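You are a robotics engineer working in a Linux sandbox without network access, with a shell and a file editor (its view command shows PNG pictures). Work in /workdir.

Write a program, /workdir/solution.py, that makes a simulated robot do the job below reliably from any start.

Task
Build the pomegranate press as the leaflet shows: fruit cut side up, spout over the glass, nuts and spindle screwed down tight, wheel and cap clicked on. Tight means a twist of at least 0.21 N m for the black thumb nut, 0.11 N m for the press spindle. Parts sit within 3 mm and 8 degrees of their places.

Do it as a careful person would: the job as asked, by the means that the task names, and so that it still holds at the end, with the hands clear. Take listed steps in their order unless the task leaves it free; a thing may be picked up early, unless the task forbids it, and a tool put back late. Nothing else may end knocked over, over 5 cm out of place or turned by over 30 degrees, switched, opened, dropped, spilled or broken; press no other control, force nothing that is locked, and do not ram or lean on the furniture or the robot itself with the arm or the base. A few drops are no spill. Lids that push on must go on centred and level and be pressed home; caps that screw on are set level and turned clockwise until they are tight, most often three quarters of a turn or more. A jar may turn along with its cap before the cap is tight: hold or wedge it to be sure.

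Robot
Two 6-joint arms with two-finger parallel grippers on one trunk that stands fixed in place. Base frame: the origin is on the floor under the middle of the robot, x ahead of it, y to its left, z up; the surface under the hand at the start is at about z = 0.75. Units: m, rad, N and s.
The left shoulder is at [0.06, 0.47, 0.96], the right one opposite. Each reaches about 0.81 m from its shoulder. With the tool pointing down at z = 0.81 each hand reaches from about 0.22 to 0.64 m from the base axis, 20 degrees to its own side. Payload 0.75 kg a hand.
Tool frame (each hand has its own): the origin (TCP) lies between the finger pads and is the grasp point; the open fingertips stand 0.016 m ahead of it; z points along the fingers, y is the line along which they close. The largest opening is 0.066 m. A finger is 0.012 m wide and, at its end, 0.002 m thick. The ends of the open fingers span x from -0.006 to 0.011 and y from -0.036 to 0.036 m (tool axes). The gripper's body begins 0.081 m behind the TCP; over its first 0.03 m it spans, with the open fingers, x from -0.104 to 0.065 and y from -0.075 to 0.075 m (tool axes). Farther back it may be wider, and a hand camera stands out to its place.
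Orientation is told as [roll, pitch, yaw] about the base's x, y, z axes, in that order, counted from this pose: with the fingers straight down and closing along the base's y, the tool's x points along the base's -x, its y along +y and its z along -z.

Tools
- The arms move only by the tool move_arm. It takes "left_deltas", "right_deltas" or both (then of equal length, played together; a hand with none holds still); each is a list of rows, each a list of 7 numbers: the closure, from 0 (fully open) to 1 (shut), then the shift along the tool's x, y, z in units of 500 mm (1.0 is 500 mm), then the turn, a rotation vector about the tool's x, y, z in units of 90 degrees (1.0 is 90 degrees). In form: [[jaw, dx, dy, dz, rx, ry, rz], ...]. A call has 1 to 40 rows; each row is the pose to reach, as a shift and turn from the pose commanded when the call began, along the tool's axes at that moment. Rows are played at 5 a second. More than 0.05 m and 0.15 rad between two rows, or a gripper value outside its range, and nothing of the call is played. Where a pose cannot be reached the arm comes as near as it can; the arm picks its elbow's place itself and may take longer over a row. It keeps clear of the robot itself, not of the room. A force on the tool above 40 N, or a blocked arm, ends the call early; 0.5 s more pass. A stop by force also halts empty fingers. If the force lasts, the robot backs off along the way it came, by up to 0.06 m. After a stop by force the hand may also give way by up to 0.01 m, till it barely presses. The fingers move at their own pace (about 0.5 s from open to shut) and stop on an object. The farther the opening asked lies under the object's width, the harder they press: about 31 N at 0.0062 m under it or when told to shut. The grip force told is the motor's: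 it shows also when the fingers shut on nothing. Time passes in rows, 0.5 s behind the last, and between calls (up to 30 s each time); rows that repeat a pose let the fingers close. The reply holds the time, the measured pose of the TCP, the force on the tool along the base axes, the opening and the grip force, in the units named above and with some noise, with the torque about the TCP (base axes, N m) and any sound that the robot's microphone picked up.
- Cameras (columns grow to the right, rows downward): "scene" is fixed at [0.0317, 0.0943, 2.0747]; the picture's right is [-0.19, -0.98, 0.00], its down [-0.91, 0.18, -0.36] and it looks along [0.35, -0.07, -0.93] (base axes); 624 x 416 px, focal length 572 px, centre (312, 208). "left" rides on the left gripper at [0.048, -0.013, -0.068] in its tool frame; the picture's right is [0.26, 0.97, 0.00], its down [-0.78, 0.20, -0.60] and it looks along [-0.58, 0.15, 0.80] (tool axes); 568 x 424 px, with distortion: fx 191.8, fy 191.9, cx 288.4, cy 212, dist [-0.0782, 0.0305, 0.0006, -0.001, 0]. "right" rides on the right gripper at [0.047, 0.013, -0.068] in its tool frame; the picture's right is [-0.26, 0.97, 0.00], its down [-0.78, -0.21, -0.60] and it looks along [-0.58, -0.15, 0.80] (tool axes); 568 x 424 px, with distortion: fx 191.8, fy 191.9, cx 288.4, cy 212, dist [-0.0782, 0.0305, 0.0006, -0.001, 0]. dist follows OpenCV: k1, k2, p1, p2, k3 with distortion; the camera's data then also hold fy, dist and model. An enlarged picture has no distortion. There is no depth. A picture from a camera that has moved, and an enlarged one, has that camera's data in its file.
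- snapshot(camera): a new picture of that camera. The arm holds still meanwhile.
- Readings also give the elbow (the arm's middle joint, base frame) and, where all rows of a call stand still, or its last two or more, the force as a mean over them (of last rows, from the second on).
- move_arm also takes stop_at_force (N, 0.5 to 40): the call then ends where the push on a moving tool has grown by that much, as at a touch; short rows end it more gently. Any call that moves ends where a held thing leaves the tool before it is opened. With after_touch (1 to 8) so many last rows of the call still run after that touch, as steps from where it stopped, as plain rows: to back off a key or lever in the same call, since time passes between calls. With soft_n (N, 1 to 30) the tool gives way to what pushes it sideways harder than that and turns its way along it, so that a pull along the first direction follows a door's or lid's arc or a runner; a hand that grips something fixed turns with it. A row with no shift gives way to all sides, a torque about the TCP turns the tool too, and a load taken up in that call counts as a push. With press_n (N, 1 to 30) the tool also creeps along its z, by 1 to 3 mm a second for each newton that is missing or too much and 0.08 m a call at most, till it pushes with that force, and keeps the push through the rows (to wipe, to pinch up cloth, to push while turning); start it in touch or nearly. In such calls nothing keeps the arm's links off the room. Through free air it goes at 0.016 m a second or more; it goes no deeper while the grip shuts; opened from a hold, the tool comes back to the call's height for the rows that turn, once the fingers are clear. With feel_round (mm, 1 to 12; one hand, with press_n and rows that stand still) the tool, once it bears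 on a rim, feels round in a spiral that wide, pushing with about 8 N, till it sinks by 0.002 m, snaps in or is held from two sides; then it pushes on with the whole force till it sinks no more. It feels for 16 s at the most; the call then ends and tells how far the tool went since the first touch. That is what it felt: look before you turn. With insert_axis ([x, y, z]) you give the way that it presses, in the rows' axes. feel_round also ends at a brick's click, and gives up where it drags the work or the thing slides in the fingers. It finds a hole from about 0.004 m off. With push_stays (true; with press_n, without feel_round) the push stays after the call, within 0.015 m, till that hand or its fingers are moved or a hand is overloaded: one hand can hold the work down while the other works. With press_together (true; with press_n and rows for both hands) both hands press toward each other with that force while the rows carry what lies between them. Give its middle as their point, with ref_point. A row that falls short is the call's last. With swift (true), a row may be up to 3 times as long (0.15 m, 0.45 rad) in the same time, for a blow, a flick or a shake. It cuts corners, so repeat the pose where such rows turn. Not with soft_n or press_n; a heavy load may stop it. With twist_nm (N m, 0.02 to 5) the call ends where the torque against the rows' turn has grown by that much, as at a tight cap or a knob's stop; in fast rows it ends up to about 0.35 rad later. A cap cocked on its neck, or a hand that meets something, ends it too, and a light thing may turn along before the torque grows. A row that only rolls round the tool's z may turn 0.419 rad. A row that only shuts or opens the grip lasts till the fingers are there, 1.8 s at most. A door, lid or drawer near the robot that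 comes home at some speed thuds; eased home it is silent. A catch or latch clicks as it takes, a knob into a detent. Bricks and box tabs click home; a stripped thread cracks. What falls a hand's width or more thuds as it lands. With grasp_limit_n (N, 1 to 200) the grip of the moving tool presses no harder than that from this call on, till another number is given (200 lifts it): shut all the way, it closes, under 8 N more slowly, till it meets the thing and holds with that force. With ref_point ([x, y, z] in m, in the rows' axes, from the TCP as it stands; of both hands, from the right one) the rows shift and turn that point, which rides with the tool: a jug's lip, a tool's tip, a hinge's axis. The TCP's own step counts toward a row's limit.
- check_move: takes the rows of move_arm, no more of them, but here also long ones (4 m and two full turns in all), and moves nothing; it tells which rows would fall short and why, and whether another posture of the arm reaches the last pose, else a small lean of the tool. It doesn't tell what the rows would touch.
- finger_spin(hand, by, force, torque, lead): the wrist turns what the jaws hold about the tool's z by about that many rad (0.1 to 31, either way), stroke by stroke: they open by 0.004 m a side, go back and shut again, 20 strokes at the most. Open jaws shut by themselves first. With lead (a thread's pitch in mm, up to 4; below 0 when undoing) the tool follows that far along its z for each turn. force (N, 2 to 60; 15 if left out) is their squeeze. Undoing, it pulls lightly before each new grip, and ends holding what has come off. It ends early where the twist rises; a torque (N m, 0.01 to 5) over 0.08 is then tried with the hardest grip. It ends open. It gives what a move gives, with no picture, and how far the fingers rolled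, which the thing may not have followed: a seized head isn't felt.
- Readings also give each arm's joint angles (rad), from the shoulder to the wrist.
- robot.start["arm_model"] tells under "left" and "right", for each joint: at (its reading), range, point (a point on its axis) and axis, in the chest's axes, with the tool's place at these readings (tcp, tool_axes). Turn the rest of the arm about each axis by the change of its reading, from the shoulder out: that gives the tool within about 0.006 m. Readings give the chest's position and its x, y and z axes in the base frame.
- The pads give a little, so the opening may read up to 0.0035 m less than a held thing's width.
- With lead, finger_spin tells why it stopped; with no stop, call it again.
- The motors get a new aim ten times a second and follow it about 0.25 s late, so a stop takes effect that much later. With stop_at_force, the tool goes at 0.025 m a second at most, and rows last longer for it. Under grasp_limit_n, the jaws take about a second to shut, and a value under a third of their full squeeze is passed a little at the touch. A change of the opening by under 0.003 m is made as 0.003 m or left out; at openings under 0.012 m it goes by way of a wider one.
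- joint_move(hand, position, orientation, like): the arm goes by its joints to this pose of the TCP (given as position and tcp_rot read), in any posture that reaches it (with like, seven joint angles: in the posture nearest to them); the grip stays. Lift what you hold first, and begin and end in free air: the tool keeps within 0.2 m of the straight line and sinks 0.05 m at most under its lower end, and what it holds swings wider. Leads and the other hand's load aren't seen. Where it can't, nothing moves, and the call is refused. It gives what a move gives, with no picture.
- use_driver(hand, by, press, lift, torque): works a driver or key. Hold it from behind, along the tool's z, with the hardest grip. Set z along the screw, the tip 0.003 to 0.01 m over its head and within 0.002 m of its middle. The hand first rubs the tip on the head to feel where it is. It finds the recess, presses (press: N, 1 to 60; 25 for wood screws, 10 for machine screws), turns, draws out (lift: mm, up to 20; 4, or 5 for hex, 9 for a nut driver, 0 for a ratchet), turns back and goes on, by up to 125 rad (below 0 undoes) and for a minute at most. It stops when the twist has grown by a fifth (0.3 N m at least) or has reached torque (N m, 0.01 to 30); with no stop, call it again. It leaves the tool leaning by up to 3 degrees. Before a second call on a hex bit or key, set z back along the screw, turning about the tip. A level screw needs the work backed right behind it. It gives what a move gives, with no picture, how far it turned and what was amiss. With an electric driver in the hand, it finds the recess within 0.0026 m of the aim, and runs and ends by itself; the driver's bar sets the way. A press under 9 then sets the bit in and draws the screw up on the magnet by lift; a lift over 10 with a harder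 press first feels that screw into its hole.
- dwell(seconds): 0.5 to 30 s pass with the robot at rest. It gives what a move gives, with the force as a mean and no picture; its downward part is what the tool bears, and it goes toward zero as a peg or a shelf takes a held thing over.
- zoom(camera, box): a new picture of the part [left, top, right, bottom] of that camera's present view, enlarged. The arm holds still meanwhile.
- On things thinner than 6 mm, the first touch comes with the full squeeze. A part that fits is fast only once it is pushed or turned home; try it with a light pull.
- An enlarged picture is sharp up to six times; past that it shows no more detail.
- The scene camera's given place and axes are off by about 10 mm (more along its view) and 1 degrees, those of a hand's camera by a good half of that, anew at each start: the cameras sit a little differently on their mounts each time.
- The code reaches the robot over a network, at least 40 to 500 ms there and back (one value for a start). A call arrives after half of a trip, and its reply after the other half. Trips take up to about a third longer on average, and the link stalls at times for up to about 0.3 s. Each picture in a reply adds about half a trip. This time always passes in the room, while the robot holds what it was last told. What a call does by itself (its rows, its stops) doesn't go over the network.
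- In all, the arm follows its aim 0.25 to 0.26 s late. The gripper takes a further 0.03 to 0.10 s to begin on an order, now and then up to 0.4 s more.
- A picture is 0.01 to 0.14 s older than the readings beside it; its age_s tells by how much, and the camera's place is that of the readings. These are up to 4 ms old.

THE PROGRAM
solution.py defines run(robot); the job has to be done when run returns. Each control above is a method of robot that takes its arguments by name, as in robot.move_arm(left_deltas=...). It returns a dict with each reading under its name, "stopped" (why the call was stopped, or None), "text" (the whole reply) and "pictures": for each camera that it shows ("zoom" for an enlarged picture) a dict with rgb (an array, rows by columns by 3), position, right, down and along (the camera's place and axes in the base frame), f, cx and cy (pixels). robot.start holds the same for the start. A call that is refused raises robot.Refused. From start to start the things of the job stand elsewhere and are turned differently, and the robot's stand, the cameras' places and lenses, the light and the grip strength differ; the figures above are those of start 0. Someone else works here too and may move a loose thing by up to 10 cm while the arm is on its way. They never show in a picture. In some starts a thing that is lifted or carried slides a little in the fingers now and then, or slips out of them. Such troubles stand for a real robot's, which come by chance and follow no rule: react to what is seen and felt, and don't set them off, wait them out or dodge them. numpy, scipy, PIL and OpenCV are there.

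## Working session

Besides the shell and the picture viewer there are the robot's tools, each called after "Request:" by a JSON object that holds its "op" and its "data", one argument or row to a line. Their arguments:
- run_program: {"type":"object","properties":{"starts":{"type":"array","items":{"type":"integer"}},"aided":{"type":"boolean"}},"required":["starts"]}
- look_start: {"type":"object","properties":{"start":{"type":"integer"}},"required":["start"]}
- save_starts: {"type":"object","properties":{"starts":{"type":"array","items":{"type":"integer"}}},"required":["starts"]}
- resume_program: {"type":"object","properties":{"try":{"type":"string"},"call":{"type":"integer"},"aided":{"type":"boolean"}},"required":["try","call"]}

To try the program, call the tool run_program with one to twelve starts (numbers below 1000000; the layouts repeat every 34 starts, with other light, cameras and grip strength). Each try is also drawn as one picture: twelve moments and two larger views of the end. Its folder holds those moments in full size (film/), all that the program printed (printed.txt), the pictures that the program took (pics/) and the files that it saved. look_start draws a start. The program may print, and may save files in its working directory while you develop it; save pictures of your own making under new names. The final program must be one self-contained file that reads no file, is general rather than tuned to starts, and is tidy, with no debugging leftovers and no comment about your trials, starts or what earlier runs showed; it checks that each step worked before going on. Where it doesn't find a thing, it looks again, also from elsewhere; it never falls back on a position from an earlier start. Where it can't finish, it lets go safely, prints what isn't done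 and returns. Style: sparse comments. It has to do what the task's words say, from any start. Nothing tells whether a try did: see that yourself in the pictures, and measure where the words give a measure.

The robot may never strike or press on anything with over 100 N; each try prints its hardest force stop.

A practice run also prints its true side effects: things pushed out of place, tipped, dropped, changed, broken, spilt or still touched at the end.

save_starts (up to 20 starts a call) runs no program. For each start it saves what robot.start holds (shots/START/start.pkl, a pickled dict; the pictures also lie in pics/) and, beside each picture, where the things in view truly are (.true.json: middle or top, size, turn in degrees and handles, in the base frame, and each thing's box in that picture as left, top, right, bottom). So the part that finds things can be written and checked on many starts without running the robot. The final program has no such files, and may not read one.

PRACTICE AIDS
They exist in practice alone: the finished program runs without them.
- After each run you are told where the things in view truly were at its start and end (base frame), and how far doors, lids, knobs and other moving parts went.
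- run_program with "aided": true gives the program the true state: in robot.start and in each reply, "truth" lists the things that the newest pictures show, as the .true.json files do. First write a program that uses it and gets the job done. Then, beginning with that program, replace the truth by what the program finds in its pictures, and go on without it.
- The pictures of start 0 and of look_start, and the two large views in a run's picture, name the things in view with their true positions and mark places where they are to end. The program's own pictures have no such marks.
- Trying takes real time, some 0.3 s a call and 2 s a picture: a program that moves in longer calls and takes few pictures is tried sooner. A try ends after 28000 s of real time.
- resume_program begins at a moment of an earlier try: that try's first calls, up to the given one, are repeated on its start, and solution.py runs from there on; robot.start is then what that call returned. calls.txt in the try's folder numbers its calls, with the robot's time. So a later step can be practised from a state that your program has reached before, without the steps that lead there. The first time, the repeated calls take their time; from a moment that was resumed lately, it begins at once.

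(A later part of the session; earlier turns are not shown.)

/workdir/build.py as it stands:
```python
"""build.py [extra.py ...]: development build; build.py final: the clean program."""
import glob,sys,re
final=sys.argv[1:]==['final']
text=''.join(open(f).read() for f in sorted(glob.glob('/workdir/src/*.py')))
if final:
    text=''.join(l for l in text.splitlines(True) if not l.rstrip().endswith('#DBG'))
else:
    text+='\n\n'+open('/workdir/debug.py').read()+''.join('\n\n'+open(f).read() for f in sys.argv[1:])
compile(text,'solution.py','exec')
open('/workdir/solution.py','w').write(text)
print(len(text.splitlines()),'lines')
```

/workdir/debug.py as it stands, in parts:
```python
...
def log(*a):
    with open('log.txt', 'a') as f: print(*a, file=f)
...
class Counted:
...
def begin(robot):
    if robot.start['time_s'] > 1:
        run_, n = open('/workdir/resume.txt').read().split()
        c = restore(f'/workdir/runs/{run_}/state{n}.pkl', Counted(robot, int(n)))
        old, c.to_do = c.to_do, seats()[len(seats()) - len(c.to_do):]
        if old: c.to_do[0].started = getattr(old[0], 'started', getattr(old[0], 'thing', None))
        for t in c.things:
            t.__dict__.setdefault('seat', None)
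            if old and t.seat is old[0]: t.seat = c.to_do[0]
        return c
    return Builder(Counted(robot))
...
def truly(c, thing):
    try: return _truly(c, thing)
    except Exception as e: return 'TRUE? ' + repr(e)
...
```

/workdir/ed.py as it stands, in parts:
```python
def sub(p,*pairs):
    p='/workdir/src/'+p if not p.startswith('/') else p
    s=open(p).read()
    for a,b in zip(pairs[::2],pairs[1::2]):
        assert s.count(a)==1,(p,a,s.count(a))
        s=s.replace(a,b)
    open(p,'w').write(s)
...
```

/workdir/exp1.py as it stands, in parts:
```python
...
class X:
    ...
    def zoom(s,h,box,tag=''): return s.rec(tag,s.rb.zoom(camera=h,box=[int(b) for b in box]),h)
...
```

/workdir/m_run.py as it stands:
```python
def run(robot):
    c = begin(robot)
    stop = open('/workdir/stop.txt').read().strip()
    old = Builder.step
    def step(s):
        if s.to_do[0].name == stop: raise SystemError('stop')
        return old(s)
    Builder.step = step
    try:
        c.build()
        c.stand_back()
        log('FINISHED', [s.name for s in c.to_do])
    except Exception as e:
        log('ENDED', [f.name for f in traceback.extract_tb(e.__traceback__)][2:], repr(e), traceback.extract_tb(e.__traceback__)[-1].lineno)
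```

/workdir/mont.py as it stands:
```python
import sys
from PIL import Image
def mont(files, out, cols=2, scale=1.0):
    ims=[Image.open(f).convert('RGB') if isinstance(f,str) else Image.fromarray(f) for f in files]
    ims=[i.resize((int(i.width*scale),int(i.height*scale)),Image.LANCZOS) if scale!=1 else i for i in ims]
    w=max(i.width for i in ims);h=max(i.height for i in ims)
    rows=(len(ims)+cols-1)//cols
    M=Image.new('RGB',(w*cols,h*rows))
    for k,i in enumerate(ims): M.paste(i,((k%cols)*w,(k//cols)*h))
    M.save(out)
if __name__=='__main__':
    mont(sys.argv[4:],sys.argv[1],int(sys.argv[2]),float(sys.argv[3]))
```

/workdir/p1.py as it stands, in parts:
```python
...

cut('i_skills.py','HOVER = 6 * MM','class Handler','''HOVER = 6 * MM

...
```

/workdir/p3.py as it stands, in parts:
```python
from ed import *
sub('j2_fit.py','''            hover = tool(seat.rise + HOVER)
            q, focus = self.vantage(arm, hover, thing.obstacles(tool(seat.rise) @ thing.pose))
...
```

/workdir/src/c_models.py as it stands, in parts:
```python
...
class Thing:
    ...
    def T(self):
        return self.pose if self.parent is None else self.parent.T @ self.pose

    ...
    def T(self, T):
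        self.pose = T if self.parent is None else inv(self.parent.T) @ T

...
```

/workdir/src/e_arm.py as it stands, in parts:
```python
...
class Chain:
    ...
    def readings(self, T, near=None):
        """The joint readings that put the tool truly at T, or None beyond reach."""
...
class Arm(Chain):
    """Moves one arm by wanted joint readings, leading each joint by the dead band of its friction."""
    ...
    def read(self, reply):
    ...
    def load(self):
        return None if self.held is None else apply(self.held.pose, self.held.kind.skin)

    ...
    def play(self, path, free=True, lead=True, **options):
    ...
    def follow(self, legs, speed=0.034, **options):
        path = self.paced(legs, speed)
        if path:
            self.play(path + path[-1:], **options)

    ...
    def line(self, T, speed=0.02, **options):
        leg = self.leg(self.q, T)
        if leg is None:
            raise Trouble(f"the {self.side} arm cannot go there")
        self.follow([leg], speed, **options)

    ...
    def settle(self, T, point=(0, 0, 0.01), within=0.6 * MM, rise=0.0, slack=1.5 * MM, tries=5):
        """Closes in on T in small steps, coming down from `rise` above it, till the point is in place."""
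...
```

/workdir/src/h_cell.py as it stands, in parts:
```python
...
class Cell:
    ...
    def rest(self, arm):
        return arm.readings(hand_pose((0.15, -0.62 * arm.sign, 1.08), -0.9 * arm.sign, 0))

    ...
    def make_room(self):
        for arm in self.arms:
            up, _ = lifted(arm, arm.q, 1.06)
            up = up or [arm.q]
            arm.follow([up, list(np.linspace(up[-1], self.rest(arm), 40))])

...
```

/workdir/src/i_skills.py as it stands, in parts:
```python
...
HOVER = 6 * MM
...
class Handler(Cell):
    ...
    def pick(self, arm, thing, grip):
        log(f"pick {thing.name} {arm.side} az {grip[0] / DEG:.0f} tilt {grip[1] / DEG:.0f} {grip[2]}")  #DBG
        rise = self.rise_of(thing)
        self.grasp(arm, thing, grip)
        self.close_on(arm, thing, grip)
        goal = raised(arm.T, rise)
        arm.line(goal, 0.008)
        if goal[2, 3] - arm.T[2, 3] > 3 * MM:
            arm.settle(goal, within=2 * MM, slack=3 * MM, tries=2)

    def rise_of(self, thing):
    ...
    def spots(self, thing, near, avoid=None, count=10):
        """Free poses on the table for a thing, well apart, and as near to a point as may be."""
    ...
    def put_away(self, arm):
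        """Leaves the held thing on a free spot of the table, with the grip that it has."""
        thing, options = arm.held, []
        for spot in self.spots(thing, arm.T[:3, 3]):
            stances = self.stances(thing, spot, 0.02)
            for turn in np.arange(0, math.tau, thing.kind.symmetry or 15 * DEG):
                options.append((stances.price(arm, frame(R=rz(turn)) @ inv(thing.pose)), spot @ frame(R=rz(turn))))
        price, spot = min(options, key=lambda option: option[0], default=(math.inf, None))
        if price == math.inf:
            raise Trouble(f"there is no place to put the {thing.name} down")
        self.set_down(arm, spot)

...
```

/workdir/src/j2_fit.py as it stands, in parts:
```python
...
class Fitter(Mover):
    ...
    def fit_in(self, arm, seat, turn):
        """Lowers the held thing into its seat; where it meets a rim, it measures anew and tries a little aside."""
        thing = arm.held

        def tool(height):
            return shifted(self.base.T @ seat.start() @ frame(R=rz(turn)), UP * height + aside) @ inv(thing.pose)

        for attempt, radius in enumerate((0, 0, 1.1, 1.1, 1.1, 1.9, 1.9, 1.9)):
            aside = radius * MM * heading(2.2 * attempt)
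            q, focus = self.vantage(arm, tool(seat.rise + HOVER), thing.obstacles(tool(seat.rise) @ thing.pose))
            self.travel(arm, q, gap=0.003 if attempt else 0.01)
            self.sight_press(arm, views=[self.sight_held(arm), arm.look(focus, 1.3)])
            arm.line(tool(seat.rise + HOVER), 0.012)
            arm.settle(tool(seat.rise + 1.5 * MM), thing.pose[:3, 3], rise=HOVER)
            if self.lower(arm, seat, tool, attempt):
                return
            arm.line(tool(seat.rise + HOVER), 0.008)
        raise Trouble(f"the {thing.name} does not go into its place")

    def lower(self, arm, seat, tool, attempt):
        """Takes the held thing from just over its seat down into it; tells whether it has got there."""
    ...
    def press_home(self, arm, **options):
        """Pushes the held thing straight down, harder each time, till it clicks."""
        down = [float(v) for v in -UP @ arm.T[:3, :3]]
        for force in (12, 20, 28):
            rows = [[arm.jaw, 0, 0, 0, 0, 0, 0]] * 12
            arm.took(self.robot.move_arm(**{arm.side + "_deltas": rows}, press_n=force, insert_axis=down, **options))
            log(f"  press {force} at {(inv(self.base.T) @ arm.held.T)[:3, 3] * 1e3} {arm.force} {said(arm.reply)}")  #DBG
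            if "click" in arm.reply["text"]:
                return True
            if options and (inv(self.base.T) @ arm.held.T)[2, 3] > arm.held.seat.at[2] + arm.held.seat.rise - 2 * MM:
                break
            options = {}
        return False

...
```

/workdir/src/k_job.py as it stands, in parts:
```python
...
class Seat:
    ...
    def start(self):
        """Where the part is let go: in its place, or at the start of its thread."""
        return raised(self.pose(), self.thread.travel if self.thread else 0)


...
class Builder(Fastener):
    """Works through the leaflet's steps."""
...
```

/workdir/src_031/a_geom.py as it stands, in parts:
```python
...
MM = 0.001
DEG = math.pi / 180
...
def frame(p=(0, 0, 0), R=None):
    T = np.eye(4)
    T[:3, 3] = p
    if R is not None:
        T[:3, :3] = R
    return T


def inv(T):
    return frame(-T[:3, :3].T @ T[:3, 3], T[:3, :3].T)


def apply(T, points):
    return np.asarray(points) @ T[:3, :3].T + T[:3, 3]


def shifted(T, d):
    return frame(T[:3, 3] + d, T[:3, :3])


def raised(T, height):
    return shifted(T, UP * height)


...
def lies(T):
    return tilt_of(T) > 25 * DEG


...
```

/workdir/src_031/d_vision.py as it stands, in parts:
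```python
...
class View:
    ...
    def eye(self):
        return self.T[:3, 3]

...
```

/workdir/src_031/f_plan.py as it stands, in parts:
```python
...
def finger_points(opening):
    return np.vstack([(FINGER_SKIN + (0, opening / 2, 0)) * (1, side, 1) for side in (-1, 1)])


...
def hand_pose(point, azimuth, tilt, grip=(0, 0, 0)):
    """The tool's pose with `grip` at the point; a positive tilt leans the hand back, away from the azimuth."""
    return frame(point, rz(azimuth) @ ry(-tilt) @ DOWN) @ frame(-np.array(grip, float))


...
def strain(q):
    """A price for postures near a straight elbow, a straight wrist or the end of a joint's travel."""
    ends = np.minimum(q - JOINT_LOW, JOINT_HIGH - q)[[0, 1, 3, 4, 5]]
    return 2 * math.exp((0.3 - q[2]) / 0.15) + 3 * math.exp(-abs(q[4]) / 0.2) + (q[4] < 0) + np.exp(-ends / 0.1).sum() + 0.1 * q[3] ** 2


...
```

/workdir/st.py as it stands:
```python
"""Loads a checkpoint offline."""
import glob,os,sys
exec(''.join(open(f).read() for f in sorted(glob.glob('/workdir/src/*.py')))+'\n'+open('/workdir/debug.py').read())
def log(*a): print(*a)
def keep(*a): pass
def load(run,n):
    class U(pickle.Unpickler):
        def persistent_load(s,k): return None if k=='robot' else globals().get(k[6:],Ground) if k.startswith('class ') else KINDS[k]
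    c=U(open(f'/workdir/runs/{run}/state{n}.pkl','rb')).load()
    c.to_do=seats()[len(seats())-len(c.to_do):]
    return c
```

```bash
cd /workdir && cat ed.py && python - <<'E'
from ed import *
s=open('debug.py').read()
s=s.replace("""        run_, n = open('/workdir/resume.txt').read().split()
""","""        def when(run_, n): return float(open(f'/workdir/runs/{run_}/calls.txt').read().split('\\n' + n + ' ')[1].split()[0])
        run_, n = min((l.split() for l in open('/workdir/resume.txt') if l.strip()), key=lambda l: abs(when(*l) - robot.start['time_s']))
""")
s+='''def probe(c, arm, tag):
    if not c.robot.truth: return
    c.robot.zoom(camera=arm.side, box=[70, 50, 498, 374])
    t = arm.held; P = inv(c.base.T) @ t.T
    log(f"  probe {tag} {t.name} thought {apply(P, (0, 0, t.kind.top / 2))[:2] * 1e3} foot {P[2, 3] * 1e3:.1f} {truly(c, t)} F {arm.force}")
'''
open('debug.py','w').write(s)
sub('i_skills.py','''        goal = raised(arm.T, rise)
        arm.line(goal, 0.008)
        if goal[2, 3] - arm.T[2, 3] > 3 * MM:
            arm.settle(goal, within=2 * MM, slack=3 * MM, tries=2)
''','''        self.lift(arm, raised(arm.T, rise))

    def lift(self, arm, goal):
        """Goes up to a pose, and on till the readings show that it has got there."""
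        arm.line(goal, 0.008)
        if goal[2, 3] - arm.T[2, 3] > 3 * MM:
            arm.settle(goal, within=3 * MM, slack=3 * MM, tries=3)
''','''        for spot in self.spots(thing, arm.T[:3, 3]):
            stances = self.stances(thing, spot, 0.02)
''','''        tips = apply(inv(thing.pose), finger_points(arm.opening))[:, 2].min()
        for spot in self.spots(thing, arm.T[:3, 3]):
            spot = spot if lies(spot) else raised(spot, max(0.0, 0.5 * MM - tips))
            stances = self.stances(thing, spot, 0.02)
''')
sub('j2_fit.py','''            if self.lower(arm, seat, tool, attempt):
                return
            arm.line(tool(seat.rise + HOVER), 0.008)
''','''            probe(self, arm, "over")  #DBG
            if self.lower(arm, seat, tool, attempt):
                return
            probe(self, arm, "stuck")  #DBG
            self.lift(arm, tool(seat.rise + 2 * HOVER))
''','''if "click" in arm.reply["text"]:''','''if "snap" in arm.reply["text"] or "click" in arm.reply["text"]:''')
E
python build.py m_run.py; printf "036_start0 535\n036_start0 1020\n036_start0 1464\n" > resume.txt; echo plate > stop.txt
```

```text
def sub(p,*pairs):
    p='/workdir/src/'+p if not p.startswith('/') else p
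    s=open(p).read()
    for a,b in zip(pairs[::2],pairs[1::2]):
        assert s.count(a)==1,(p,a,s.count(a))
        s=s.replace(a,b)
    open(p,'w').write(s)
def cut(p,a,b,new):
    """replace from marker a up to (not including) marker b"""
    p='/workdir/src/'+p
    s=open(p).read(); assert s.count(a)==1,(p,a,s.count(a))
    i=s.index(a); j=len(s) if b is None else s.index(b,i+1)
    open(p,'w').write(s[:i]+new+s[j:])
2481 lines
```

Request:
{"op": "resume_program", "data": {
  "try": "036_start0",
  "call": 535,
  "aided": true
}}

```text
start 0: the program ran to its end; ended at 1774 s after 958 calls; force stops 0; side effects: none; picture: runs/037_start0/film.png
truly, at the start (base frame, m): red press base middle [0.505, 0.005, 0.846], turned -95.0 degrees; small juice glass middle [0.382, 0.265, 0.771], turned 33.0 degrees; small steel strainer middle [0.345, -0.037, 0.761], turned 24.0 degrees; steel juice pan middle [0.503, 0.194, 0.76], turned -165.0 degrees; white drain disc middle [0.73, 0.274, 0.754], turned 107.0 degrees; pomegranate half middle [0.371, 0.162, 0.763], turned 133.0 degrees; perforated press basket middle [0.358, 0.353, 0.775], turned -76.0 degrees; black press plate middle [0.496, 0.364, 0.765], turned 66.0 degrees; red crossbar middle [0.399, -0.231, 0.763], turned -78.0 degrees; press column middle [0.527, -0.154, 0.83], turned -89.0 degrees; brass washer middle [0.474, -0.17, 0.77], turned -89.0 degrees; press column middle [0.528, -0.209, 0.83], turned -89.0 degrees; brass washer middle [0.475, -0.23, 0.77], turned -89.0 degrees; black thumb nut middle [0.609, -0.141, 0.758], turned -152.0 degrees; black thumb nut middle [0.312, -0.152, 0.758], turned 76.0 degrees; press spindle middle [0.618, -0.278, 0.762], turned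 153.0 degrees
truly, at the end (base frame, m): red press base middle [0.344, -0.023, 0.846], turned -91.0 degrees; small juice glass middle [0.289, -0.023, 0.787], turned 75.0 degrees; small steel strainer middle [0.29, -0.023, 0.806], turned -40.0 degrees; steel juice pan middle [0.356, -0.024, 0.832], turned -92.0 degrees; white drain disc middle [0.373, -0.026, 0.83], turned 42.0 degrees; pomegranate half middle [0.371, -0.053, 0.852], turned 146.0 degrees; perforated press basket middle [0.475, 0.155, 0.775], turned -94.0 degrees; black press plate middle [0.496, 0.364, 0.765], turned 66.0 degrees; red crossbar middle [0.399, -0.231, 0.763], turned -78.0 degrees; press column middle [0.527, -0.154, 0.83], turned -89.0 degrees; brass washer middle [0.474, -0.17, 0.77], turned -89.0 degrees; press column middle [0.528, -0.209, 0.83], turned -89.0 degrees; brass washer middle [0.475, -0.23, 0.77], turned -89.0 degrees; black thumb nut middle [0.609, -0.141, 0.758], turned -152.0 degrees; black thumb nut middle [0.312, -0.152, 0.758], turned 76.0 degrees; press spindle middle [0.618, -0.278, 0.762], turned 153.0 degrees
Setback with the basket: the basket does not go into its place
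Setback with the basket: the basket does not go into its place
Setback with the basket: the basket does not go into its place
Setback with the basket: the basket does not go into its place
Setback with the basket: the basket does not go into its place
Setback with the basket: the basket does not go into its place
Setback with the basket: the left arm cannot go there
While standing back: no free way for the left arm
```

```bash
cd /workdir && grep -E 'probe|pick|TROUBLE' runs/037_start0/log.txt | cut -c1-150 | head -44
```

```text
pick basket left az 210 tilt 0 -1
  probe over basket thought [-0.2 -0.1] foot 111.4 TRUE [-0.5  0.5] foot 111 tilt 1 yaw 19.0 F [-6.7  8.6  0.6]
  probe stuck basket thought [0.5 1.2] foot 110.3 TRUE [0.5 1.5] foot 110 tilt 1 yaw 19.0 F [ 2.2 -5.1 14.7]
  probe over basket thought [0.  0.4] foot 111.6 TRUE [-0.5  0.5] foot 111 tilt 1 yaw 19.0 F [-5.5  4.8  1.1]
  probe stuck basket thought [-0.1  1.3] foot 110.4 TRUE [-0.5  1.5] foot 110 tilt 1 yaw 19.0 F [ 0.4 -4.  12.5]
  probe over basket thought [ 1.1 -0.5] foot 113.7 TRUE [ 0.5 -0.5] foot 113 tilt 0 yaw 19.0 F [-7.5 11.3 -3.4]
  probe stuck basket thought [2.6 0.3] foot 110.8 TRUE [2.5 0.5] foot 110 tilt 0 yaw 19.0 F [ 3.6 -4.1 11.6]
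  probe over basket thought [-0.   1.1] foot 112.3 TRUE [-0.5  1.5] foot 112 tilt 0 yaw 19.0 F [  6.1 -11.4   3.9]
  probe stuck basket thought [0.  1.6] foot 112.1 TRUE [-0.5  2.5] foot 111 tilt 0 yaw 19.0 F [  7.5 -10.2   5.9]
  probe over basket thought [-0.4 -0.9] foot 113.1 TRUE [-1.5  0.5] foot 112 tilt 1 yaw 19.0 F [  9.4 -13.4  -0.6]
  probe stuck basket thought [-0.1  0.2] foot 112.3 TRUE [-1.5  1.5] foot 111 tilt 1 yaw 19.0 F [ 5.1 -7.6  2.1]
  probe over basket thought [ 1.6 -0.1] foot 112.1 TRUE [0.5 0.5] foot 112 tilt 0 yaw 19.0 F [ 2.7 -3.1  4.5]
  probe stuck basket thought [3.  0.1] foot 110.7 TRUE [2.5 1.5] foot 110 tilt 1 yaw 19.0 F [ 1.8 -3.6 12.9]
  probe over basket thought [-1.3  1.8] foot 113.0 TRUE [-1.5  2.5] foot 112 tilt 1 yaw 19.0 F [  8.7 -13.3  -1.2]
  probe stuck basket thought [-0.3  3.3] foot 112.0 TRUE [-0.6  4.5] foot 111 tilt 0 yaw 19.0 F [  7.  -10.4   4.4]
  probe over basket thought [-0.4 -2.2] foot 114.7 TRUE [-0.5 -1.5] foot 114 tilt 0 yaw 19.0 F [ 1.9 -1.8  1.3]
  probe stuck basket thought [ 0.7 -1.1] foot 111.8 TRUE [ 0.5 -0.5] foot 111 tilt 1 yaw 19.0 F [ 0.6 -0.1  5.5]
TROUBLE the basket does not go into its place
pick basket left az 180 tilt 0 -1
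  probe over basket thought [-0.3 -0.1] foot 111.4 TRUE [-0.5  0.5] foot 111 tilt 1 yaw 10.0 F [-6.2 10.  -0.6]
  probe stuck basket thought [0.8 0.8] foot 109.8 TRUE [0.5 1.5] foot 109 tilt 2 yaw 10.0 F [ 4.1 -6.  11.5]
  probe over basket thought [ 0.3 -0.1] foot 113.4 TRUE [-0.5  0.5] foot 113 tilt 0 yaw 10.0 F [ 4.1 -5.3  1. ]
  probe stuck basket thought [1.  0.8] foot 110.6 TRUE [0.5 1.5] foot 110 tilt 1 yaw 10.0 F [ 3.3 -3.3  7.7]
  probe over basket thought [1.2 0.5] foot 111.8 TRUE [1.5 1.5] foot 112 tilt 0 yaw 10.0 F [  9.5 -13.6   1.8]
  probe stuck basket thought [1.8 0.8] foot 110.9 TRUE [1.5 1.5] foot 110 tilt 1 yaw 11.0 F [-3.1  5.3  5.3]
  probe over basket thought [-0.9  2.4] foot 111.8 TRUE [-0.5  2.5] foot 111 tilt 1 yaw 11.0 F [-7.4 10.5 -1.5]
  probe stuck basket thought [0.5 2.6] foot 110.2 TRUE [0.4 3.5] foot 109 tilt 2 yaw 11.0 F [ 5.2 -5.8 12.8]
  probe over basket thought [ 0.2 -0.4] foot 111.8 TRUE [-0.5  0.5] foot 112 tilt 0 yaw 10.0 F [  9.1 -12.9   2.1]
  probe stuck basket thought [ 0.5 -0.4] foot 110.7 TRUE [0.5 0.5] foot 110 tilt 1 yaw 10.0 F [ 3.5 -5.   3.6]
  probe over basket thought [2.1 0.5] foot 111.3 TRUE [2.5 0.5] foot 111 tilt 1 yaw 10.0 F [ 5.2 -6.7  5.8]
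  probe stuck basket thought [2.8 1. ] foot 110.6 TRUE [2.5 1.5] foot 110 tilt 1 yaw 10.0 F [ 4.6 -5.  10.4]
  probe over basket thought [-1.4  1.9] foot 113.1 TRUE [-1.5  2.5] foot 113 tilt 0 yaw 11.0 F [-8.9 11.8 -3. ]
  probe stuck basket thought [-0.4  3.7] foot 110.7 TRUE [-0.6  3.5] foot 110 tilt 1 yaw 11.0 F [ 3.2 -4.8  9.2]
  probe over basket thought [-0.5 -1.5] foot 112.2 TRUE [-0.5 -0.5] foot 112 tilt 0 yaw 10.0 F [-9.1 11.8 -3.3]
  probe stuck basket thought [ 0.4 -0.7] foot 111.1 TRUE [ 0.5 -0.5] foot 111 tilt 1 yaw 11.0 F [ 4.4 -7.   3.8]
TROUBLE the basket does not go into its place
pick basket left az 195 tilt 0 -1
  probe over basket thought [0.4 0.9] foot 111.2 TRUE [0.5 1.5] foot 111 tilt 0 yaw 32.0 F [  7.8 -12.4   2.6]
  probe stuck basket thought [1.7 1.8] foot 110.0 TRUE [1.5 2.5] foot 109 tilt 2 yaw 33.0 F [-1.6  3.4  5.9]
  probe over basket thought [0.1 0.4] foot 111.5 TRUE [-0.5  0.5] foot 111 tilt 0 yaw 33.0 F [ 5.2 -7.   3.8]
  probe stuck basket thought [0.6 0.7] foot 110.4 TRUE [0.5 1.5] foot 109 tilt 1 yaw 33.0 F [ 2.1 -4.3  8.4]
  probe over basket thought [ 1.5 -0.2] foot 112.1 TRUE [1.5 0.5] foot 112 tilt 0 yaw 32.0 F [ 1.5 -4.2 -0.7]
  probe stuck basket thought [2.4 1. ] foot 110.8 TRUE [2.5 1.5] foot 110 tilt 1 yaw 33.0 F [ 7.  -9.1  5.4]
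  probe over basket thought [-0.1  1.1] foot 111.3 TRUE [-0.5  1.5] foot 111 tilt 1 yaw 33.0 F [-5.3  7.8 -1.9]
```

```bash
cd /workdir && python - <<'E'
import json,glob
for f in sorted(glob.glob('shots/[0-3]/pics/*scene*.true.json')):
    d=json.load(open(f)); d=d['things'] if isinstance(d,dict) else d
    for x in d:
        if any(k in x['name'] for k in('pomeg','basket','disc','plate')): print(f[6],{k:v for k,v in x.items() if k not in('box',)})
E
grep -E 'probe|pick|TROUBLE' runs/037_start0/log.txt | cut -c1-150 | tail -22; grep -B1 -A3 'probe over' runs/037_start0/log.txt | head -12
```

```text
0 {'name': 'white drain disc', 'centre': [0.73, 0.274, 0.754], 'size': [0.058, 0.058, 0.009], 'yaw': 107.0, 'tilt': 0, 'foot_top_z': [0.75, 0.759]}
0 {'name': 'pomegranate half', 'centre': [0.371, 0.162, 0.763], 'size': [0.056, 0.056, 0.027], 'yaw': 133.0, 'tilt': 0, 'foot_top_z': [0.75, 0.777]}
0 {'name': 'perforated press basket', 'centre': [0.358, 0.353, 0.775], 'size': [0.068, 0.068, 0.05], 'yaw': -76.0, 'tilt': 0, 'foot_top_z': [0.75, 0.8]}
0 {'name': 'black press plate', 'centre': [0.496, 0.364, 0.765], 'size': [0.058, 0.058, 0.03], 'yaw': 66.0, 'tilt': 0, 'foot_top_z': [0.75, 0.78]}
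1 {'name': 'white drain disc', 'centre': [0.329, 0.133, 0.754], 'size': [0.058, 0.058, 0.009], 'yaw': 20.0, 'tilt': 0, 'foot_top_z': [0.75, 0.759]}
1 {'name': 'pomegranate half', 'centre': [0.341, 0.302, 0.763], 'size': [0.056, 0.056, 0.027], 'yaw': 5.0, 'tilt': 0, 'foot_top_z': [0.75, 0.777]}
1 {'name': 'perforated press basket', 'centre': [0.54, 0.294, 0.775], 'size': [0.068, 0.068, 0.05], 'yaw': 107.0, 'tilt': 0, 'foot_top_z': [0.75, 0.8]}
1 {'name': 'black press plate', 'centre': [0.445, 0.279, 0.765], 'size': [0.058, 0.058, 0.03], 'yaw': -13.0, 'tilt': 0, 'foot_top_z': [0.75, 0.78]}
2 {'name': 'white drain disc', 'centre': [0.334, 0.177, 0.754], 'size': [0.058, 0.058, 0.009], 'yaw': -70.0, 'tilt': 0, 'foot_top_z': [0.75, 0.759]}
2 {'name': 'pomegranate half', 'centre': [0.399, 0.275, 0.763], 'size': [0.056, 0.056, 0.027], 'yaw': 23.0, 'tilt': 0, 'foot_top_z': [0.75, 0.777]}
2 {'name': 'perforated press basket', 'centre': [0.747, 0.257, 0.775], 'size': [0.068, 0.068, 0.05], 'yaw': -112.0, 'tilt': 0, 'foot_top_z': [0.75, 0.8]}
2 {'name': 'black press plate', 'centre': [0.582, 0.326, 0.765], 'size': [0.058, 0.058, 0.03], 'yaw': 13.0, 'tilt': 0, 'foot_top_z': [0.75, 0.78]}
3 {'name': 'white drain disc', 'centre': [0.42, 0.324, 0.754], 'size': [0.058, 0.058, 0.009], 'yaw': -21.0, 'tilt': 0, 'foot_top_z': [0.75, 0.759]}
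3 {'name': 'pomegranate half', 'centre': [0.398, 0.192, 0.763], 'size': [0.056, 0.056, 0.027], 'yaw': -39.0, 'tilt': 0, 'foot_top_z': [0.75, 0.777]}
3 {'name': 'perforated press basket', 'centre': [0.646, 0.354, 0.775], 'size': [0.068, 0.068, 0.05], 'yaw': -69.0, 'tilt': 0, 'foot_top_z': [0.75, 0.8]}
3 {'name': 'black press plate', 'centre': [0.538, 0.314, 0.765], 'size': [0.058, 0.058, 0.03], 'yaw': 165.0, 'tilt': 0, 'foot_top_z': [0.75, 0.78]}
  probe stuck basket thought [3.9 0.8] foot 110.6 TRUE [4.5 1.6] foot 110 tilt 1 yaw 144.0 F [ 7.3 -9.6  6.1]
  probe over basket thought [-0.3  3. ] foot 111.7 TRUE [-0.6  3.5] foot 111 tilt 0 yaw 143.0 F [  9.8 -11.7   2.3]
  probe stuck basket thought [1.2 3.3] foot 110.5 TRUE [1.4 4.5] foot 110 tilt 1 yaw 144.0 F [  7.4 -10.1   4.6]
  probe over basket thought [-0.3 -2.1] foot 111.5 TRUE [-0.5 -1.5] foot 111 tilt 0 yaw 143.0 F [-7.6 10.3 -1.2]
  probe stuck basket thought [ 0.8 -0.7] foot 110.4 TRUE [ 1.5 -0.5] foot 110 tilt 1 yaw 144.0 F [-1.7  3.3  8. ]
TROUBLE the basket does not go into its place
pick basket left az 195 tilt -12 -1
  probe over basket thought [-0.3 -0.6] foot 111.5 TRUE [0.5 0.5] foot 111 tilt 0 yaw 129.0 F [-7.   8.7  0.7]
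  probe stuck basket thought [1.  1.6] foot 109.2 TRUE [1.5 1.5] foot 109 tilt 2 yaw 130.0 F [ 5.5 -3.8 11.7]
  probe over basket thought [0.1 0.1] foot 112.0 TRUE [0.5 0.5] foot 112 tilt 0 yaw 129.0 F [-7.1  8.3 -0.1]
  probe stuck basket thought [2.1 2. ] foot 110.6 TRUE [2.5 2.5] foot 111 tilt 1 yaw 129.0 F [ 7.9 -8.   4.9]
  probe over basket thought [2.2 0.5] foot 111.1 TRUE [2.5 0.5] foot 111 tilt 0 yaw 129.0 F [ 10.8 -12.8   3.5]
  probe stuck basket thought [2.1 0.6] foot 110.1 TRUE [2.5 0.5] foot 110 tilt 1 yaw 129.0 F [  9.7 -11.5   7. ]
  probe over basket thought [0.4 1. ] foot 113.2 TRUE [0.5 1.5] foot 113 tilt 0 yaw 129.0 F [ 1.7 -1.6 -2.3]
  probe stuck basket thought [1.3 2.2] foot 110.4 TRUE [1.5 2.5] foot 111 tilt 1 yaw 129.0 F [  9.7 -11.    6.2]
  probe over basket thought [-0.4  0.1] foot 111.0 TRUE [0.5 0.5] foot 111 tilt 0 yaw 129.0 F [ 10.3 -13.    2.1]
  probe stuck basket thought [-0.6  0.2] foot 110.1 TRUE [0.5 0.5] foot 110 tilt 1 yaw 129.0 F [  9.4 -11.4   5.8]
  probe over basket thought [2.2 1.3] foot 110.7 TRUE [2.5 1.5] foot 111 tilt 0 yaw 129.0 F [  9.8 -11.6   3.6]
  probe stuck basket thought [2.5 1.6] foot 110.1 TRUE [3.5 1.6] foot 110 tilt 1 yaw 129.0 F [  8.5 -10.2   7. ]
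  probe over basket thought [-0.8  1.9] foot 113.8 TRUE [-0.5  2.5] foot 114 tilt 0 yaw 129.0 F [0.1 0.3 0.5]
  probe stuck basket thought [-0.5  3. ] foot 109.7 TRUE [0.4 3.5] foot 110 tilt 2 yaw 128.0 F [ 6.2 -7.2  7.3]
TROUBLE the left arm cannot go there
settle 4 [ 0.4 -0.3  1.1  0.1 -0.1  0.1]
  probe over basket thought [-0.2 -0.1] foot 111.4 TRUE [-0.5  0.5] foot 111 tilt 1 yaw 19.0 F [-6.7  8.6  0.6]
    left [353.8   0.6 915.6] w 2.3 F [ 2.2 -5.1 14.7] 
  sink [ 0.9 -0.2  6.  -0.6 -0.3 -0.1]
  probe stuck basket thought [0.5 1.2] foot 110.3 TRUE [0.5 1.5] foot 110 tilt 1 yaw 19.0 F [ 2.2 -5.1 14.7]
--
settle 4 [-0.1  0.   0.9  0.2  0.1 -0.1]
  probe over basket thought [0.  0.4] foot 111.6 TRUE [-0.5  0.5] foot 111 tilt 1 yaw 19.0 F [-5.5  4.8  1.1]
    left [354.    1.1 915.7] w 2.3 F [ 0.4 -4.  12.5] 
  sink [ 0.9  0.3  6.2 -0.3 -0.4  0. ]
  probe stuck basket thought [-0.1  1.3] foot 110.4 TRUE [-0.5  1.5] foot 110 tilt 1 yaw 19.0 F [ 0.4 -4.  12.5]
--
```

```bash
cd /workdir && ls runs/037_start0/pics | grep png | head -24 | tr '\n' ' '; ls runs/037_start0/pics | wc -l; ls runs/037_start0/pics | grep true | head -3; sed -n '536,575p' runs/037_start0/calls.txt | grep zoom | tr '\n' ' '
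```

```text
1007_zoom.png 1008_zoom.png 1009_zoom.png 1010_zoom.png 1011_zoom.png 1012_zoom.png 1013_zoom.png 1014_zoom.png 1015_zoom.png 1019_zoom.png 1032_zoom.png 1033_zoom.png 1034_zoom.png 1041_zoom.png 1043_zoom.png 1049_zoom.png 1050_zoom.png 1051_zoom.png 1056_zoom.png 1058_zoom.png 1061_zoom.png 1062_zoom.png 1063_zoom.png 1070_zoom.png 722
539 688.9 s zoom 540 689.0 s zoom 541 689.1 s zoom 542 689.2 s zoom 543 689.3 s zoom 544 689.4 s zoom 545 689.5 s zoom 546 689.6 s zoom 547 689.7 s zoom 550 703.7 s zoom 560 722.9 s zoom 561 723.2 s zoom 562 723.3 s zoom 569 731.4 s zoom 571 733.3 s zoom 
```

```bash
cd /workdir && f=$(ls runs/037_start0/pics | grep png | sort -n | sed -n '14,15p' | sed 's#^#runs/037_start0/pics/#'); echo $f; python mont.py /tmp/m.png 2 1.15 $f
```

```text
runs/037_start0/pics/610_zoom.png runs/037_start0/pics/617_zoom.png
```

View /tmp/m.png

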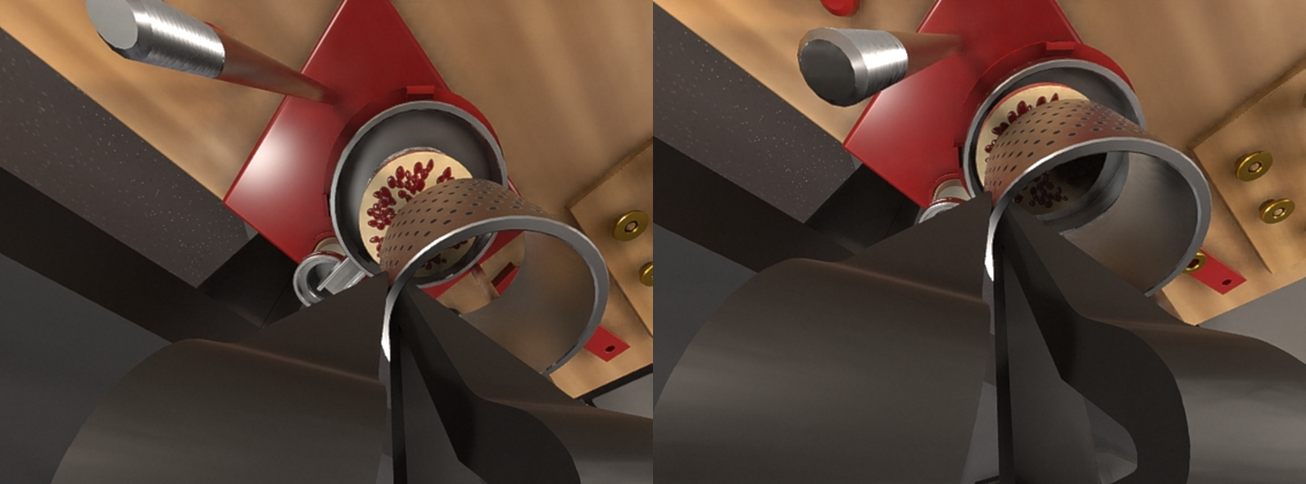

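```bash
cd /workdir && ls runs/037_start0/pics | grep png | sort -n | head -22 | tr '\n' ' '; f=$(ls runs/037_start0/pics | grep png | sort -n | sed -n '12,13p' | sed 's#^#runs/037_start0/pics/#'); echo $f; python mont.py /tmp/m.png 2 1.15 $f
```

```text
581_zoom.png 586_zoom.png 587_zoom.png 588_zoom.png 589_zoom.png 590_zoom.png 591_zoom.png 592_zoom.png 593_zoom.png 594_zoom.png 597_zoom.png 608_zoom.png 609_zoom.png 610_zoom.png 617_zoom.png 619_zoom.png 624_zoom.png 625_zoom.png 626_zoom.png 633_zoom.png 635_zoom.png 641_zoom.png runs/037_start0/pics/608_zoom.png runs/037_start0/pics/609_zoom.png
```

View /tmp/m.png

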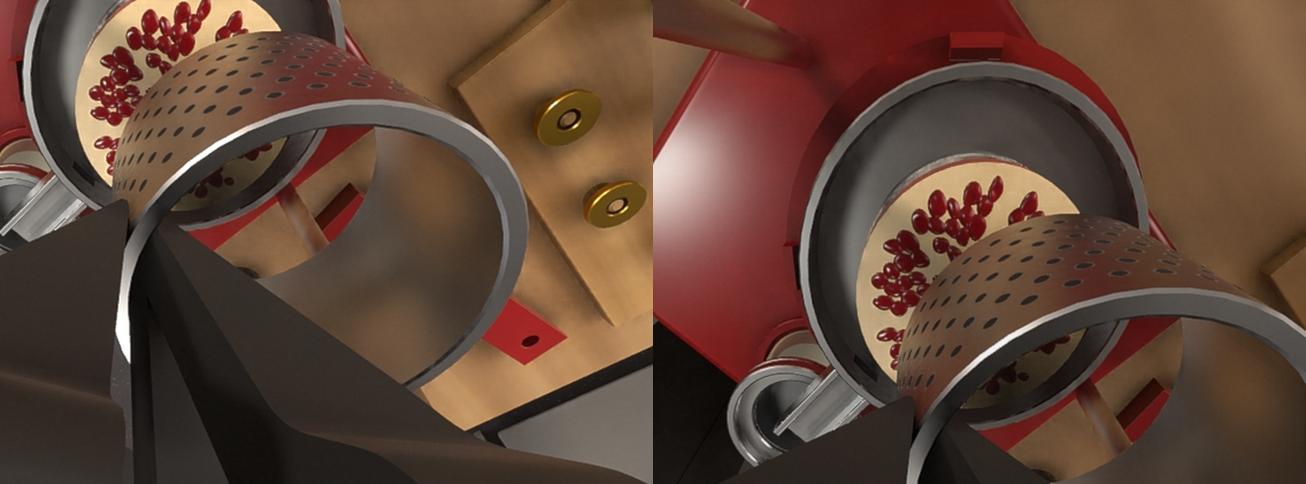

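```bash
cd /workdir && python - <<'E'
import cv2,numpy as np
a=[cv2.imread(f'runs/037_start0/pics/{n}_zoom.png') for n in (617,619)]
print(a[0].shape)
b=[cv2.resize(x[20:270,230:510],None,fx=2.3,fy=2.3,interpolation=cv2.INTER_CUBIC) for x in a]
cv2.imwrite('/tmp/m.png',np.hstack(b))
E
cat runs/037_start0/pics/617_zoom.json | cut -c1-600
```

```text
(421, 568, 3)
{"position": [0.3912, 0.0431, 0.9825], "right": [0.7527, -0.658, -0.0209], "down": [-0.509, -0.6018, 0.6153], "along": [-0.4175, -0.4526, -0.788], "f": 238.9, "cx": 288.6, "cy": 210.9, "age_s": 0.025}
```

View /tmp/m.png

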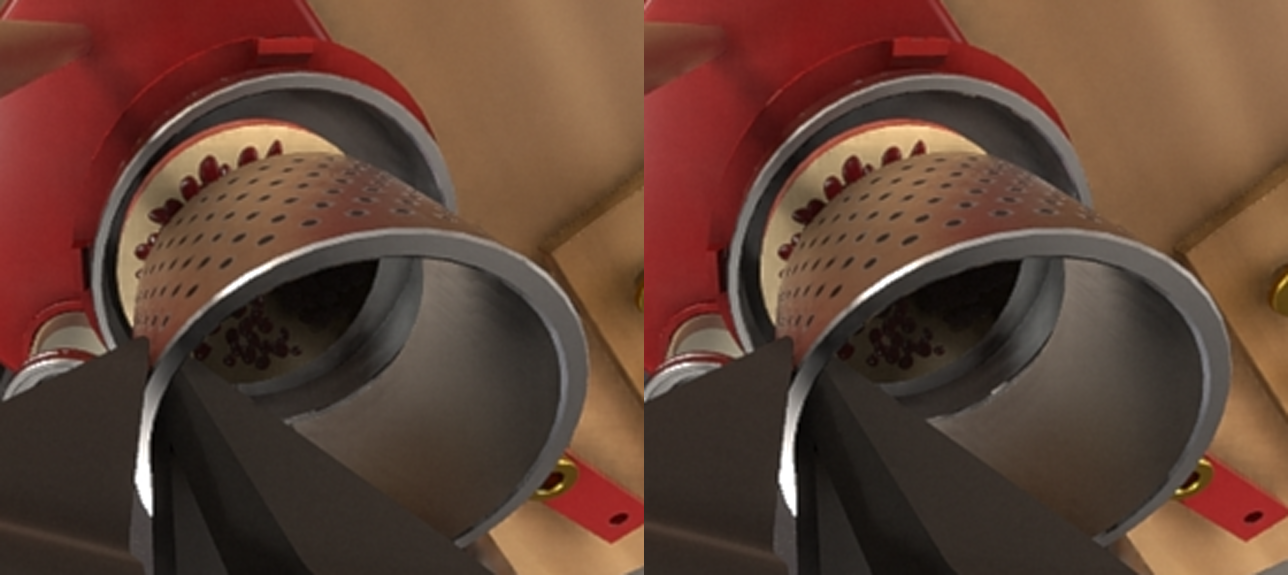

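```bash
cd /workdir && ls runs/036_start0/k | grep -E '^08[0-9].*png' | tr '\n' ' '; python - <<'E'
import cv2,numpy as np,glob
g=lambda n: cv2.imread(glob.glob(f'/workdir/runs/036_start0/k/{n}*.png')[0])
o=g('086'); print(o.shape)
a=[g('085'),g('090')]
h,w=o.shape[:2]
cv2.imwrite('/tmp/o.png',o)
cv2.imwrite('/tmp/m.png',np.hstack([cv2.resize(x,(640,477)) for x in a]))
E
sed -n '/seated fruit \[-0.6/,/pick basket/p' runs/036_start0/log.txt | cut -c1-120;  sed -n '/pick basket/,/vantage/p' runs/036_start0/log.txt | head -24 | tail -8| cut -c1-120; grep -A4 -m1 'vantage 0.64' runs/036_start0/log.txt
```

```text
080_press.png 081_press.png 082_press.png 083_fruit.png 084_press.png 085_fruit.png 086_over.png 087_basket.png 088_basket.png 089_press.png (1008, 1563, 3)
seated fruit [-0.6  0.5  1.7] tilt 0.2 yaw 0.0 at [-0.3  0.4 86.7] TRUE [-0.5  0.5] foot 85 tilt 0 yaw -120.0
=== checkpoint 535 cpu 84 next basket
    left [ 267.   240.7 1086. ] w 65.7 F [ 4.2 -3.5  2. ] 
    left [ 173.5  536.5 1076.5] w 65.7 F [-1.6 -1.4 -3.7] 
    left [ 150.8  621.2 1078.8] w 65.7 F [-1.  -3.3 -2.6] 
  [k 86]
  base 0.65 [-1.4  0.3  1.  -0.   0.   0. ]
  rack 0.75 [ 0.1 -0.1 -0.2  0.   0.  -0. ]
plan basket [(3.4, True)]
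pick basket left az 210 tilt 0 -1
    left [342.6 378.9 816.5] w 2.3 F [ 0.  -0.4 -6.3] 
  vantage 0.64 [  0. -22.  15.]
pick basket left az 0 tilt 0 1
    left [341.3 340.1 922. ] w 65.7 F [-4.1  2.1  0.3] 
    left [465.  165.9 829.5] w 65.7 F [-6.9  5.1  0.3] 
  [k 114]
  sight basket score 0.68 n 444 surprise 3.0 [ 0.1 -0.4  2.4 -0.2  0.   0. ]
    left [465.9 164.9 828.9] w 17.1 F [ 1.  -0.1  1.3] 
  vantage 0.64 [22. 44. 40.]
    right [306.7  -3.  881. ] w 48.3 F [-3.8 -8.6 -0.4] 
    right [309.2  19.7 881.2] w 48.3 F [ -4.8 -10.2  -0.8] 
  [k 49]
  sight strainer score 0.65 n 791 surprise 0.0 [0.  0.  0.2 0.1 0.1 0. ]
```

View /tmp/m.png

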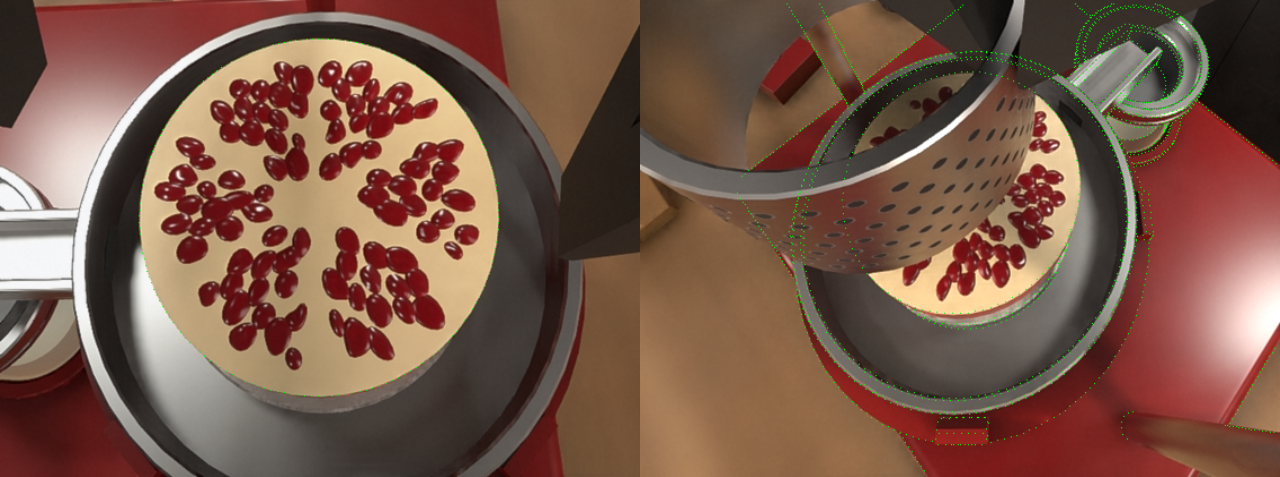

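```bash
cd /workdir && sed -n '/pick basket/,/probe stuck/p' runs/037_start0/log.txt | sed -n '14,34p' | cut -c1-140; cat servo.py | head -40
```

```text
    left [341.7 378.7 815.7] w 2.3 F [ 0.   0.3 -5.8] 
  vantage 0.64 [  0. -22.  15.]
    left [ 341.4  104.4 1009.7] w 2.3 F [-5.7  7.  -3.6] 
    left [354.4 -20.1 931.7] w 2.3 F [-5.1  7.6 -1.4] 
  [k 3]
  sight basket score 0.75 n 327 surprise 3.7 [ 2.1  1.6  0.4  0.  -0.3 -0. ]
  [k 4]
  [k 5]
  sight press score 0.60 n 2185 surprise 4.4 [-0.1  2.1  2.   0.3 -0.5  0. ]
    left [351.   -3.3 916.9] w 2.3 F [  7.5 -12.9   3.2] 
    left [350.9  -1.3 917. ] w 2.3 F [  6.7 -12.8   4.9] 
    left [352.    0.9 917. ] w 2.3 F [  7.  -13.2   3.7] 
    left [352.3   1.  917. ] w 2.3 F [-5.2  6.   3. ] 
    left [352.5   1.1 917. ] w 2.3 F [-6.2  7.1  1.8] 
    left [352.7   1.1 917.1] w 2.3 F [-6.7  8.6  0.6] 
settle 4 [ 0.4 -0.3  1.1  0.1 -0.1  0.1]
  probe over basket thought [-0.2 -0.1] foot 111.4 TRUE [-0.5  0.5] foot 111 tilt 1 yaw 19.0 F [-6.7  8.6  0.6]
    left [353.8   0.6 915.6] w 2.3 F [ 2.2 -5.1 14.7] 
  sink [ 0.9 -0.2  6.  -0.6 -0.3 -0.1]
  probe stuck basket thought [0.5 1.2] foot 110.3 TRUE [0.5 1.5] foot 110 tilt 1 yaw 19.0 F [ 2.2 -5.1 14.7]
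pick basket left az 180 tilt 0 -1
exec(open('/workdir/st.py').read())
def log(*a): pass
def record(*a): pass
start=pickle.load(open('/workdir/shots/0/start.pkl','rb'))
rng=np.random.default_rng(0)
class Fake:
    def __init__(s): s.start=start; s.ch=Chain('right',start); s.n=0
    def reset(s,q):
        s.band=rng.uniform([1,9,3.5,.5,1,.5],[2.5,15,6.5,2.6,3,2.5])*1e-3; s.q=q.copy(); s.cmd=s.ch.links(q+rng.uniform(-1,1,6)*s.band)[0]; s.n=0
    def move_arm(s,right_deltas,**o):
        s.n+=1; e=np.r_[rng.normal(0,.5e-3,3),rng.normal(0,2.5e-3,3)]
        for r in right_deltas:
            T=s.cmd@frame(np.array(r[1:4])*.5,rot(np.array(r[4:])*math.pi/2)); c=s.ch.joints(nudged(T,e),s.q)
            if c is not None: s.q=np.clip(s.q,c-s.band,c+s.band)
        s.cmd=T; P=s.ch.links(s.q)[0]
        return {'right_position':P[:3,3],'right_tcp_rot':Rotation.from_matrix(P[:3,:3]@DOWN).as_euler('xyz'),'right_joint angles':np.insert(s.q,2,0),'right_grip_width':.02,'right_contact_force':[0,0,0],'stopped':None,'text':''}
class A2(Arm):
    G=1.0; gain=1.0; within=.4; tries=8; centre=False; slack=1.0; two=False
    def took(s,reply,aim=None,free=True):
        q0=s.q; s.read(reply); lag=aim-s.q
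        if free:
            want=np.clip(lag,-DEAD_BAND,DEAD_BAND)
            g=1 if np.abs(s.q-q0).max()>0.05 else s.G
            lag=lag+g*(want-lag)
        s.lag=lag
    def settle(self,T,point,rise=0):
        for step in range(self.tries):
            gap=self.stray(T,point); sl=self.slack*MM
            if norm(gap[:2])<self.within*MM and abs(gap[2])<sl and norm(gap[3:])<0.8*DEG: break
            if gap[2]<-sl: gap[2]=min(gap[2]+max(0.0,rise-(step+1)*2*MM),0)
            elif gap[2]<sl: gap[2]=-0.3*MM
            gap[3:]*=0.6; gap[:2]*=self.gain
            now=self.T; q=self.readings(nudged(now,lever(apply(now,point),now[:3,3])@gap),self.q)
            if q is None: break
            self.play([q,q])
F=Fake(); arm=A2(F,'right')
def trial(T,point):
    global DEAD_BAND
    q0=arm.readings(shifted(T,(*rng.uniform(-.03,.0,2),.02))); F.reset(q0); arm.q=q0; arm.lag=np.zeros(6)
    arm.line(raised(T,6*MM),0.012); arm.settle(raised(T,1.5*MM),point,6*MM); a=arm.stray(raised(T,1.5*MM),point); n=F.n
```

```bash
cd /workdir && grep -l "record" *.py src_031/* 2>/dev/null; grep -n "record" src_031/* | head; find runs -name '*.pkl' -not -path '*/k/*' -not -name 'state*' | head; find runs -name 'rec*' | head
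```

```text
p1.py
servo.py
src_031/e_arm.py
src_031/e_arm.py:225:        record(self, before, aim, free)  #DBG
runs/012_start10/cal.pkl
runs/012_start10/over.pkl
runs/023_start0/moves.pkl
runs/027_start0/moves.pkl
runs/033_start4/exp.pkl
runs/033_start4/moves.pkl
runs/005_start14/data.pkl
runs/005_start14/sfm.pkl
runs/012_start6/cal.pkl
runs/012_start6/over.pkl
```

```bash
cd /workdir && cat > m_fric.py <<'E'
def run(robot):
    c = Builder(Counted(robot)); rec = []
    c.make_room()
    rng = np.random.default_rng(int(robot.start['left_position'][0] * 1e4))
    old = Arm.took
    def took(s, reply, aim=None, free=True):
        q0, lag0 = s.q.copy(), s.lag.copy()
        old(s, reply, aim, free)
        rec.append(dict(side=s.side, q0=q0, lag0=lag0, aim=aim, q=s.q.copy(), w=np.r_[reply[s.side + '_contact_force'], reply[s.side + '_torque']], tag=tag[0], text=reply['text'][:1500]))
    Arm.took = took; tag = ['go']
    for arm in c.arms:
        done = 0
        while done < 8:
            p = rng.uniform((0.27, -0.3, 0.93), (0.36, 0.13, 1.02)) * (1, arm.sign, 1)
            T = hand_pose(p, rng.uniform(-3, 3), rng.choice([0, -12, -22, -32]) * DEG)
            q = arm.readings(T)
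            if q is None or strain(q) > 1.5 or any(arm.readings(shifted(T, d), q) is None for d in np.r_[np.eye(3), -np.eye(3)] * 0.03): continue
            try:
                tag[0] = 'go'
                arm.follow([list(np.linspace(arm.q, arm.readings(frame((*p[:2], 1.05), T[:3, :3]), q) if arm.readings(frame((*p[:2], 1.05), T[:3, :3]), q) is not None else q, 30))])
                arm.follow([list(np.linspace(arm.q, q, 10))])
                for k in range(4):
                    tag[0] = 'line'
                    arm.line(shifted(T, rng.uniform(-0.015, 0.015, 3)), 0.012)
                    for j in range(2):
                        tag[0] = 'small'
                        qq = arm.readings(shifted(arm.T, rng.normal(0, 0.002, 3)), arm.q)
                        arm.play([qq, qq])
            except Exception as e:
                print(repr(e))
            done += 1
        arm.follow([list(np.linspace(arm.q, arm.rest(arm) if 0 else c.rest(arm), 40))])
    pickle.dump(rec, open('rec.pkl', 'wb'))
E
python build.py m_fric.py
```

```text
2500 lines
```

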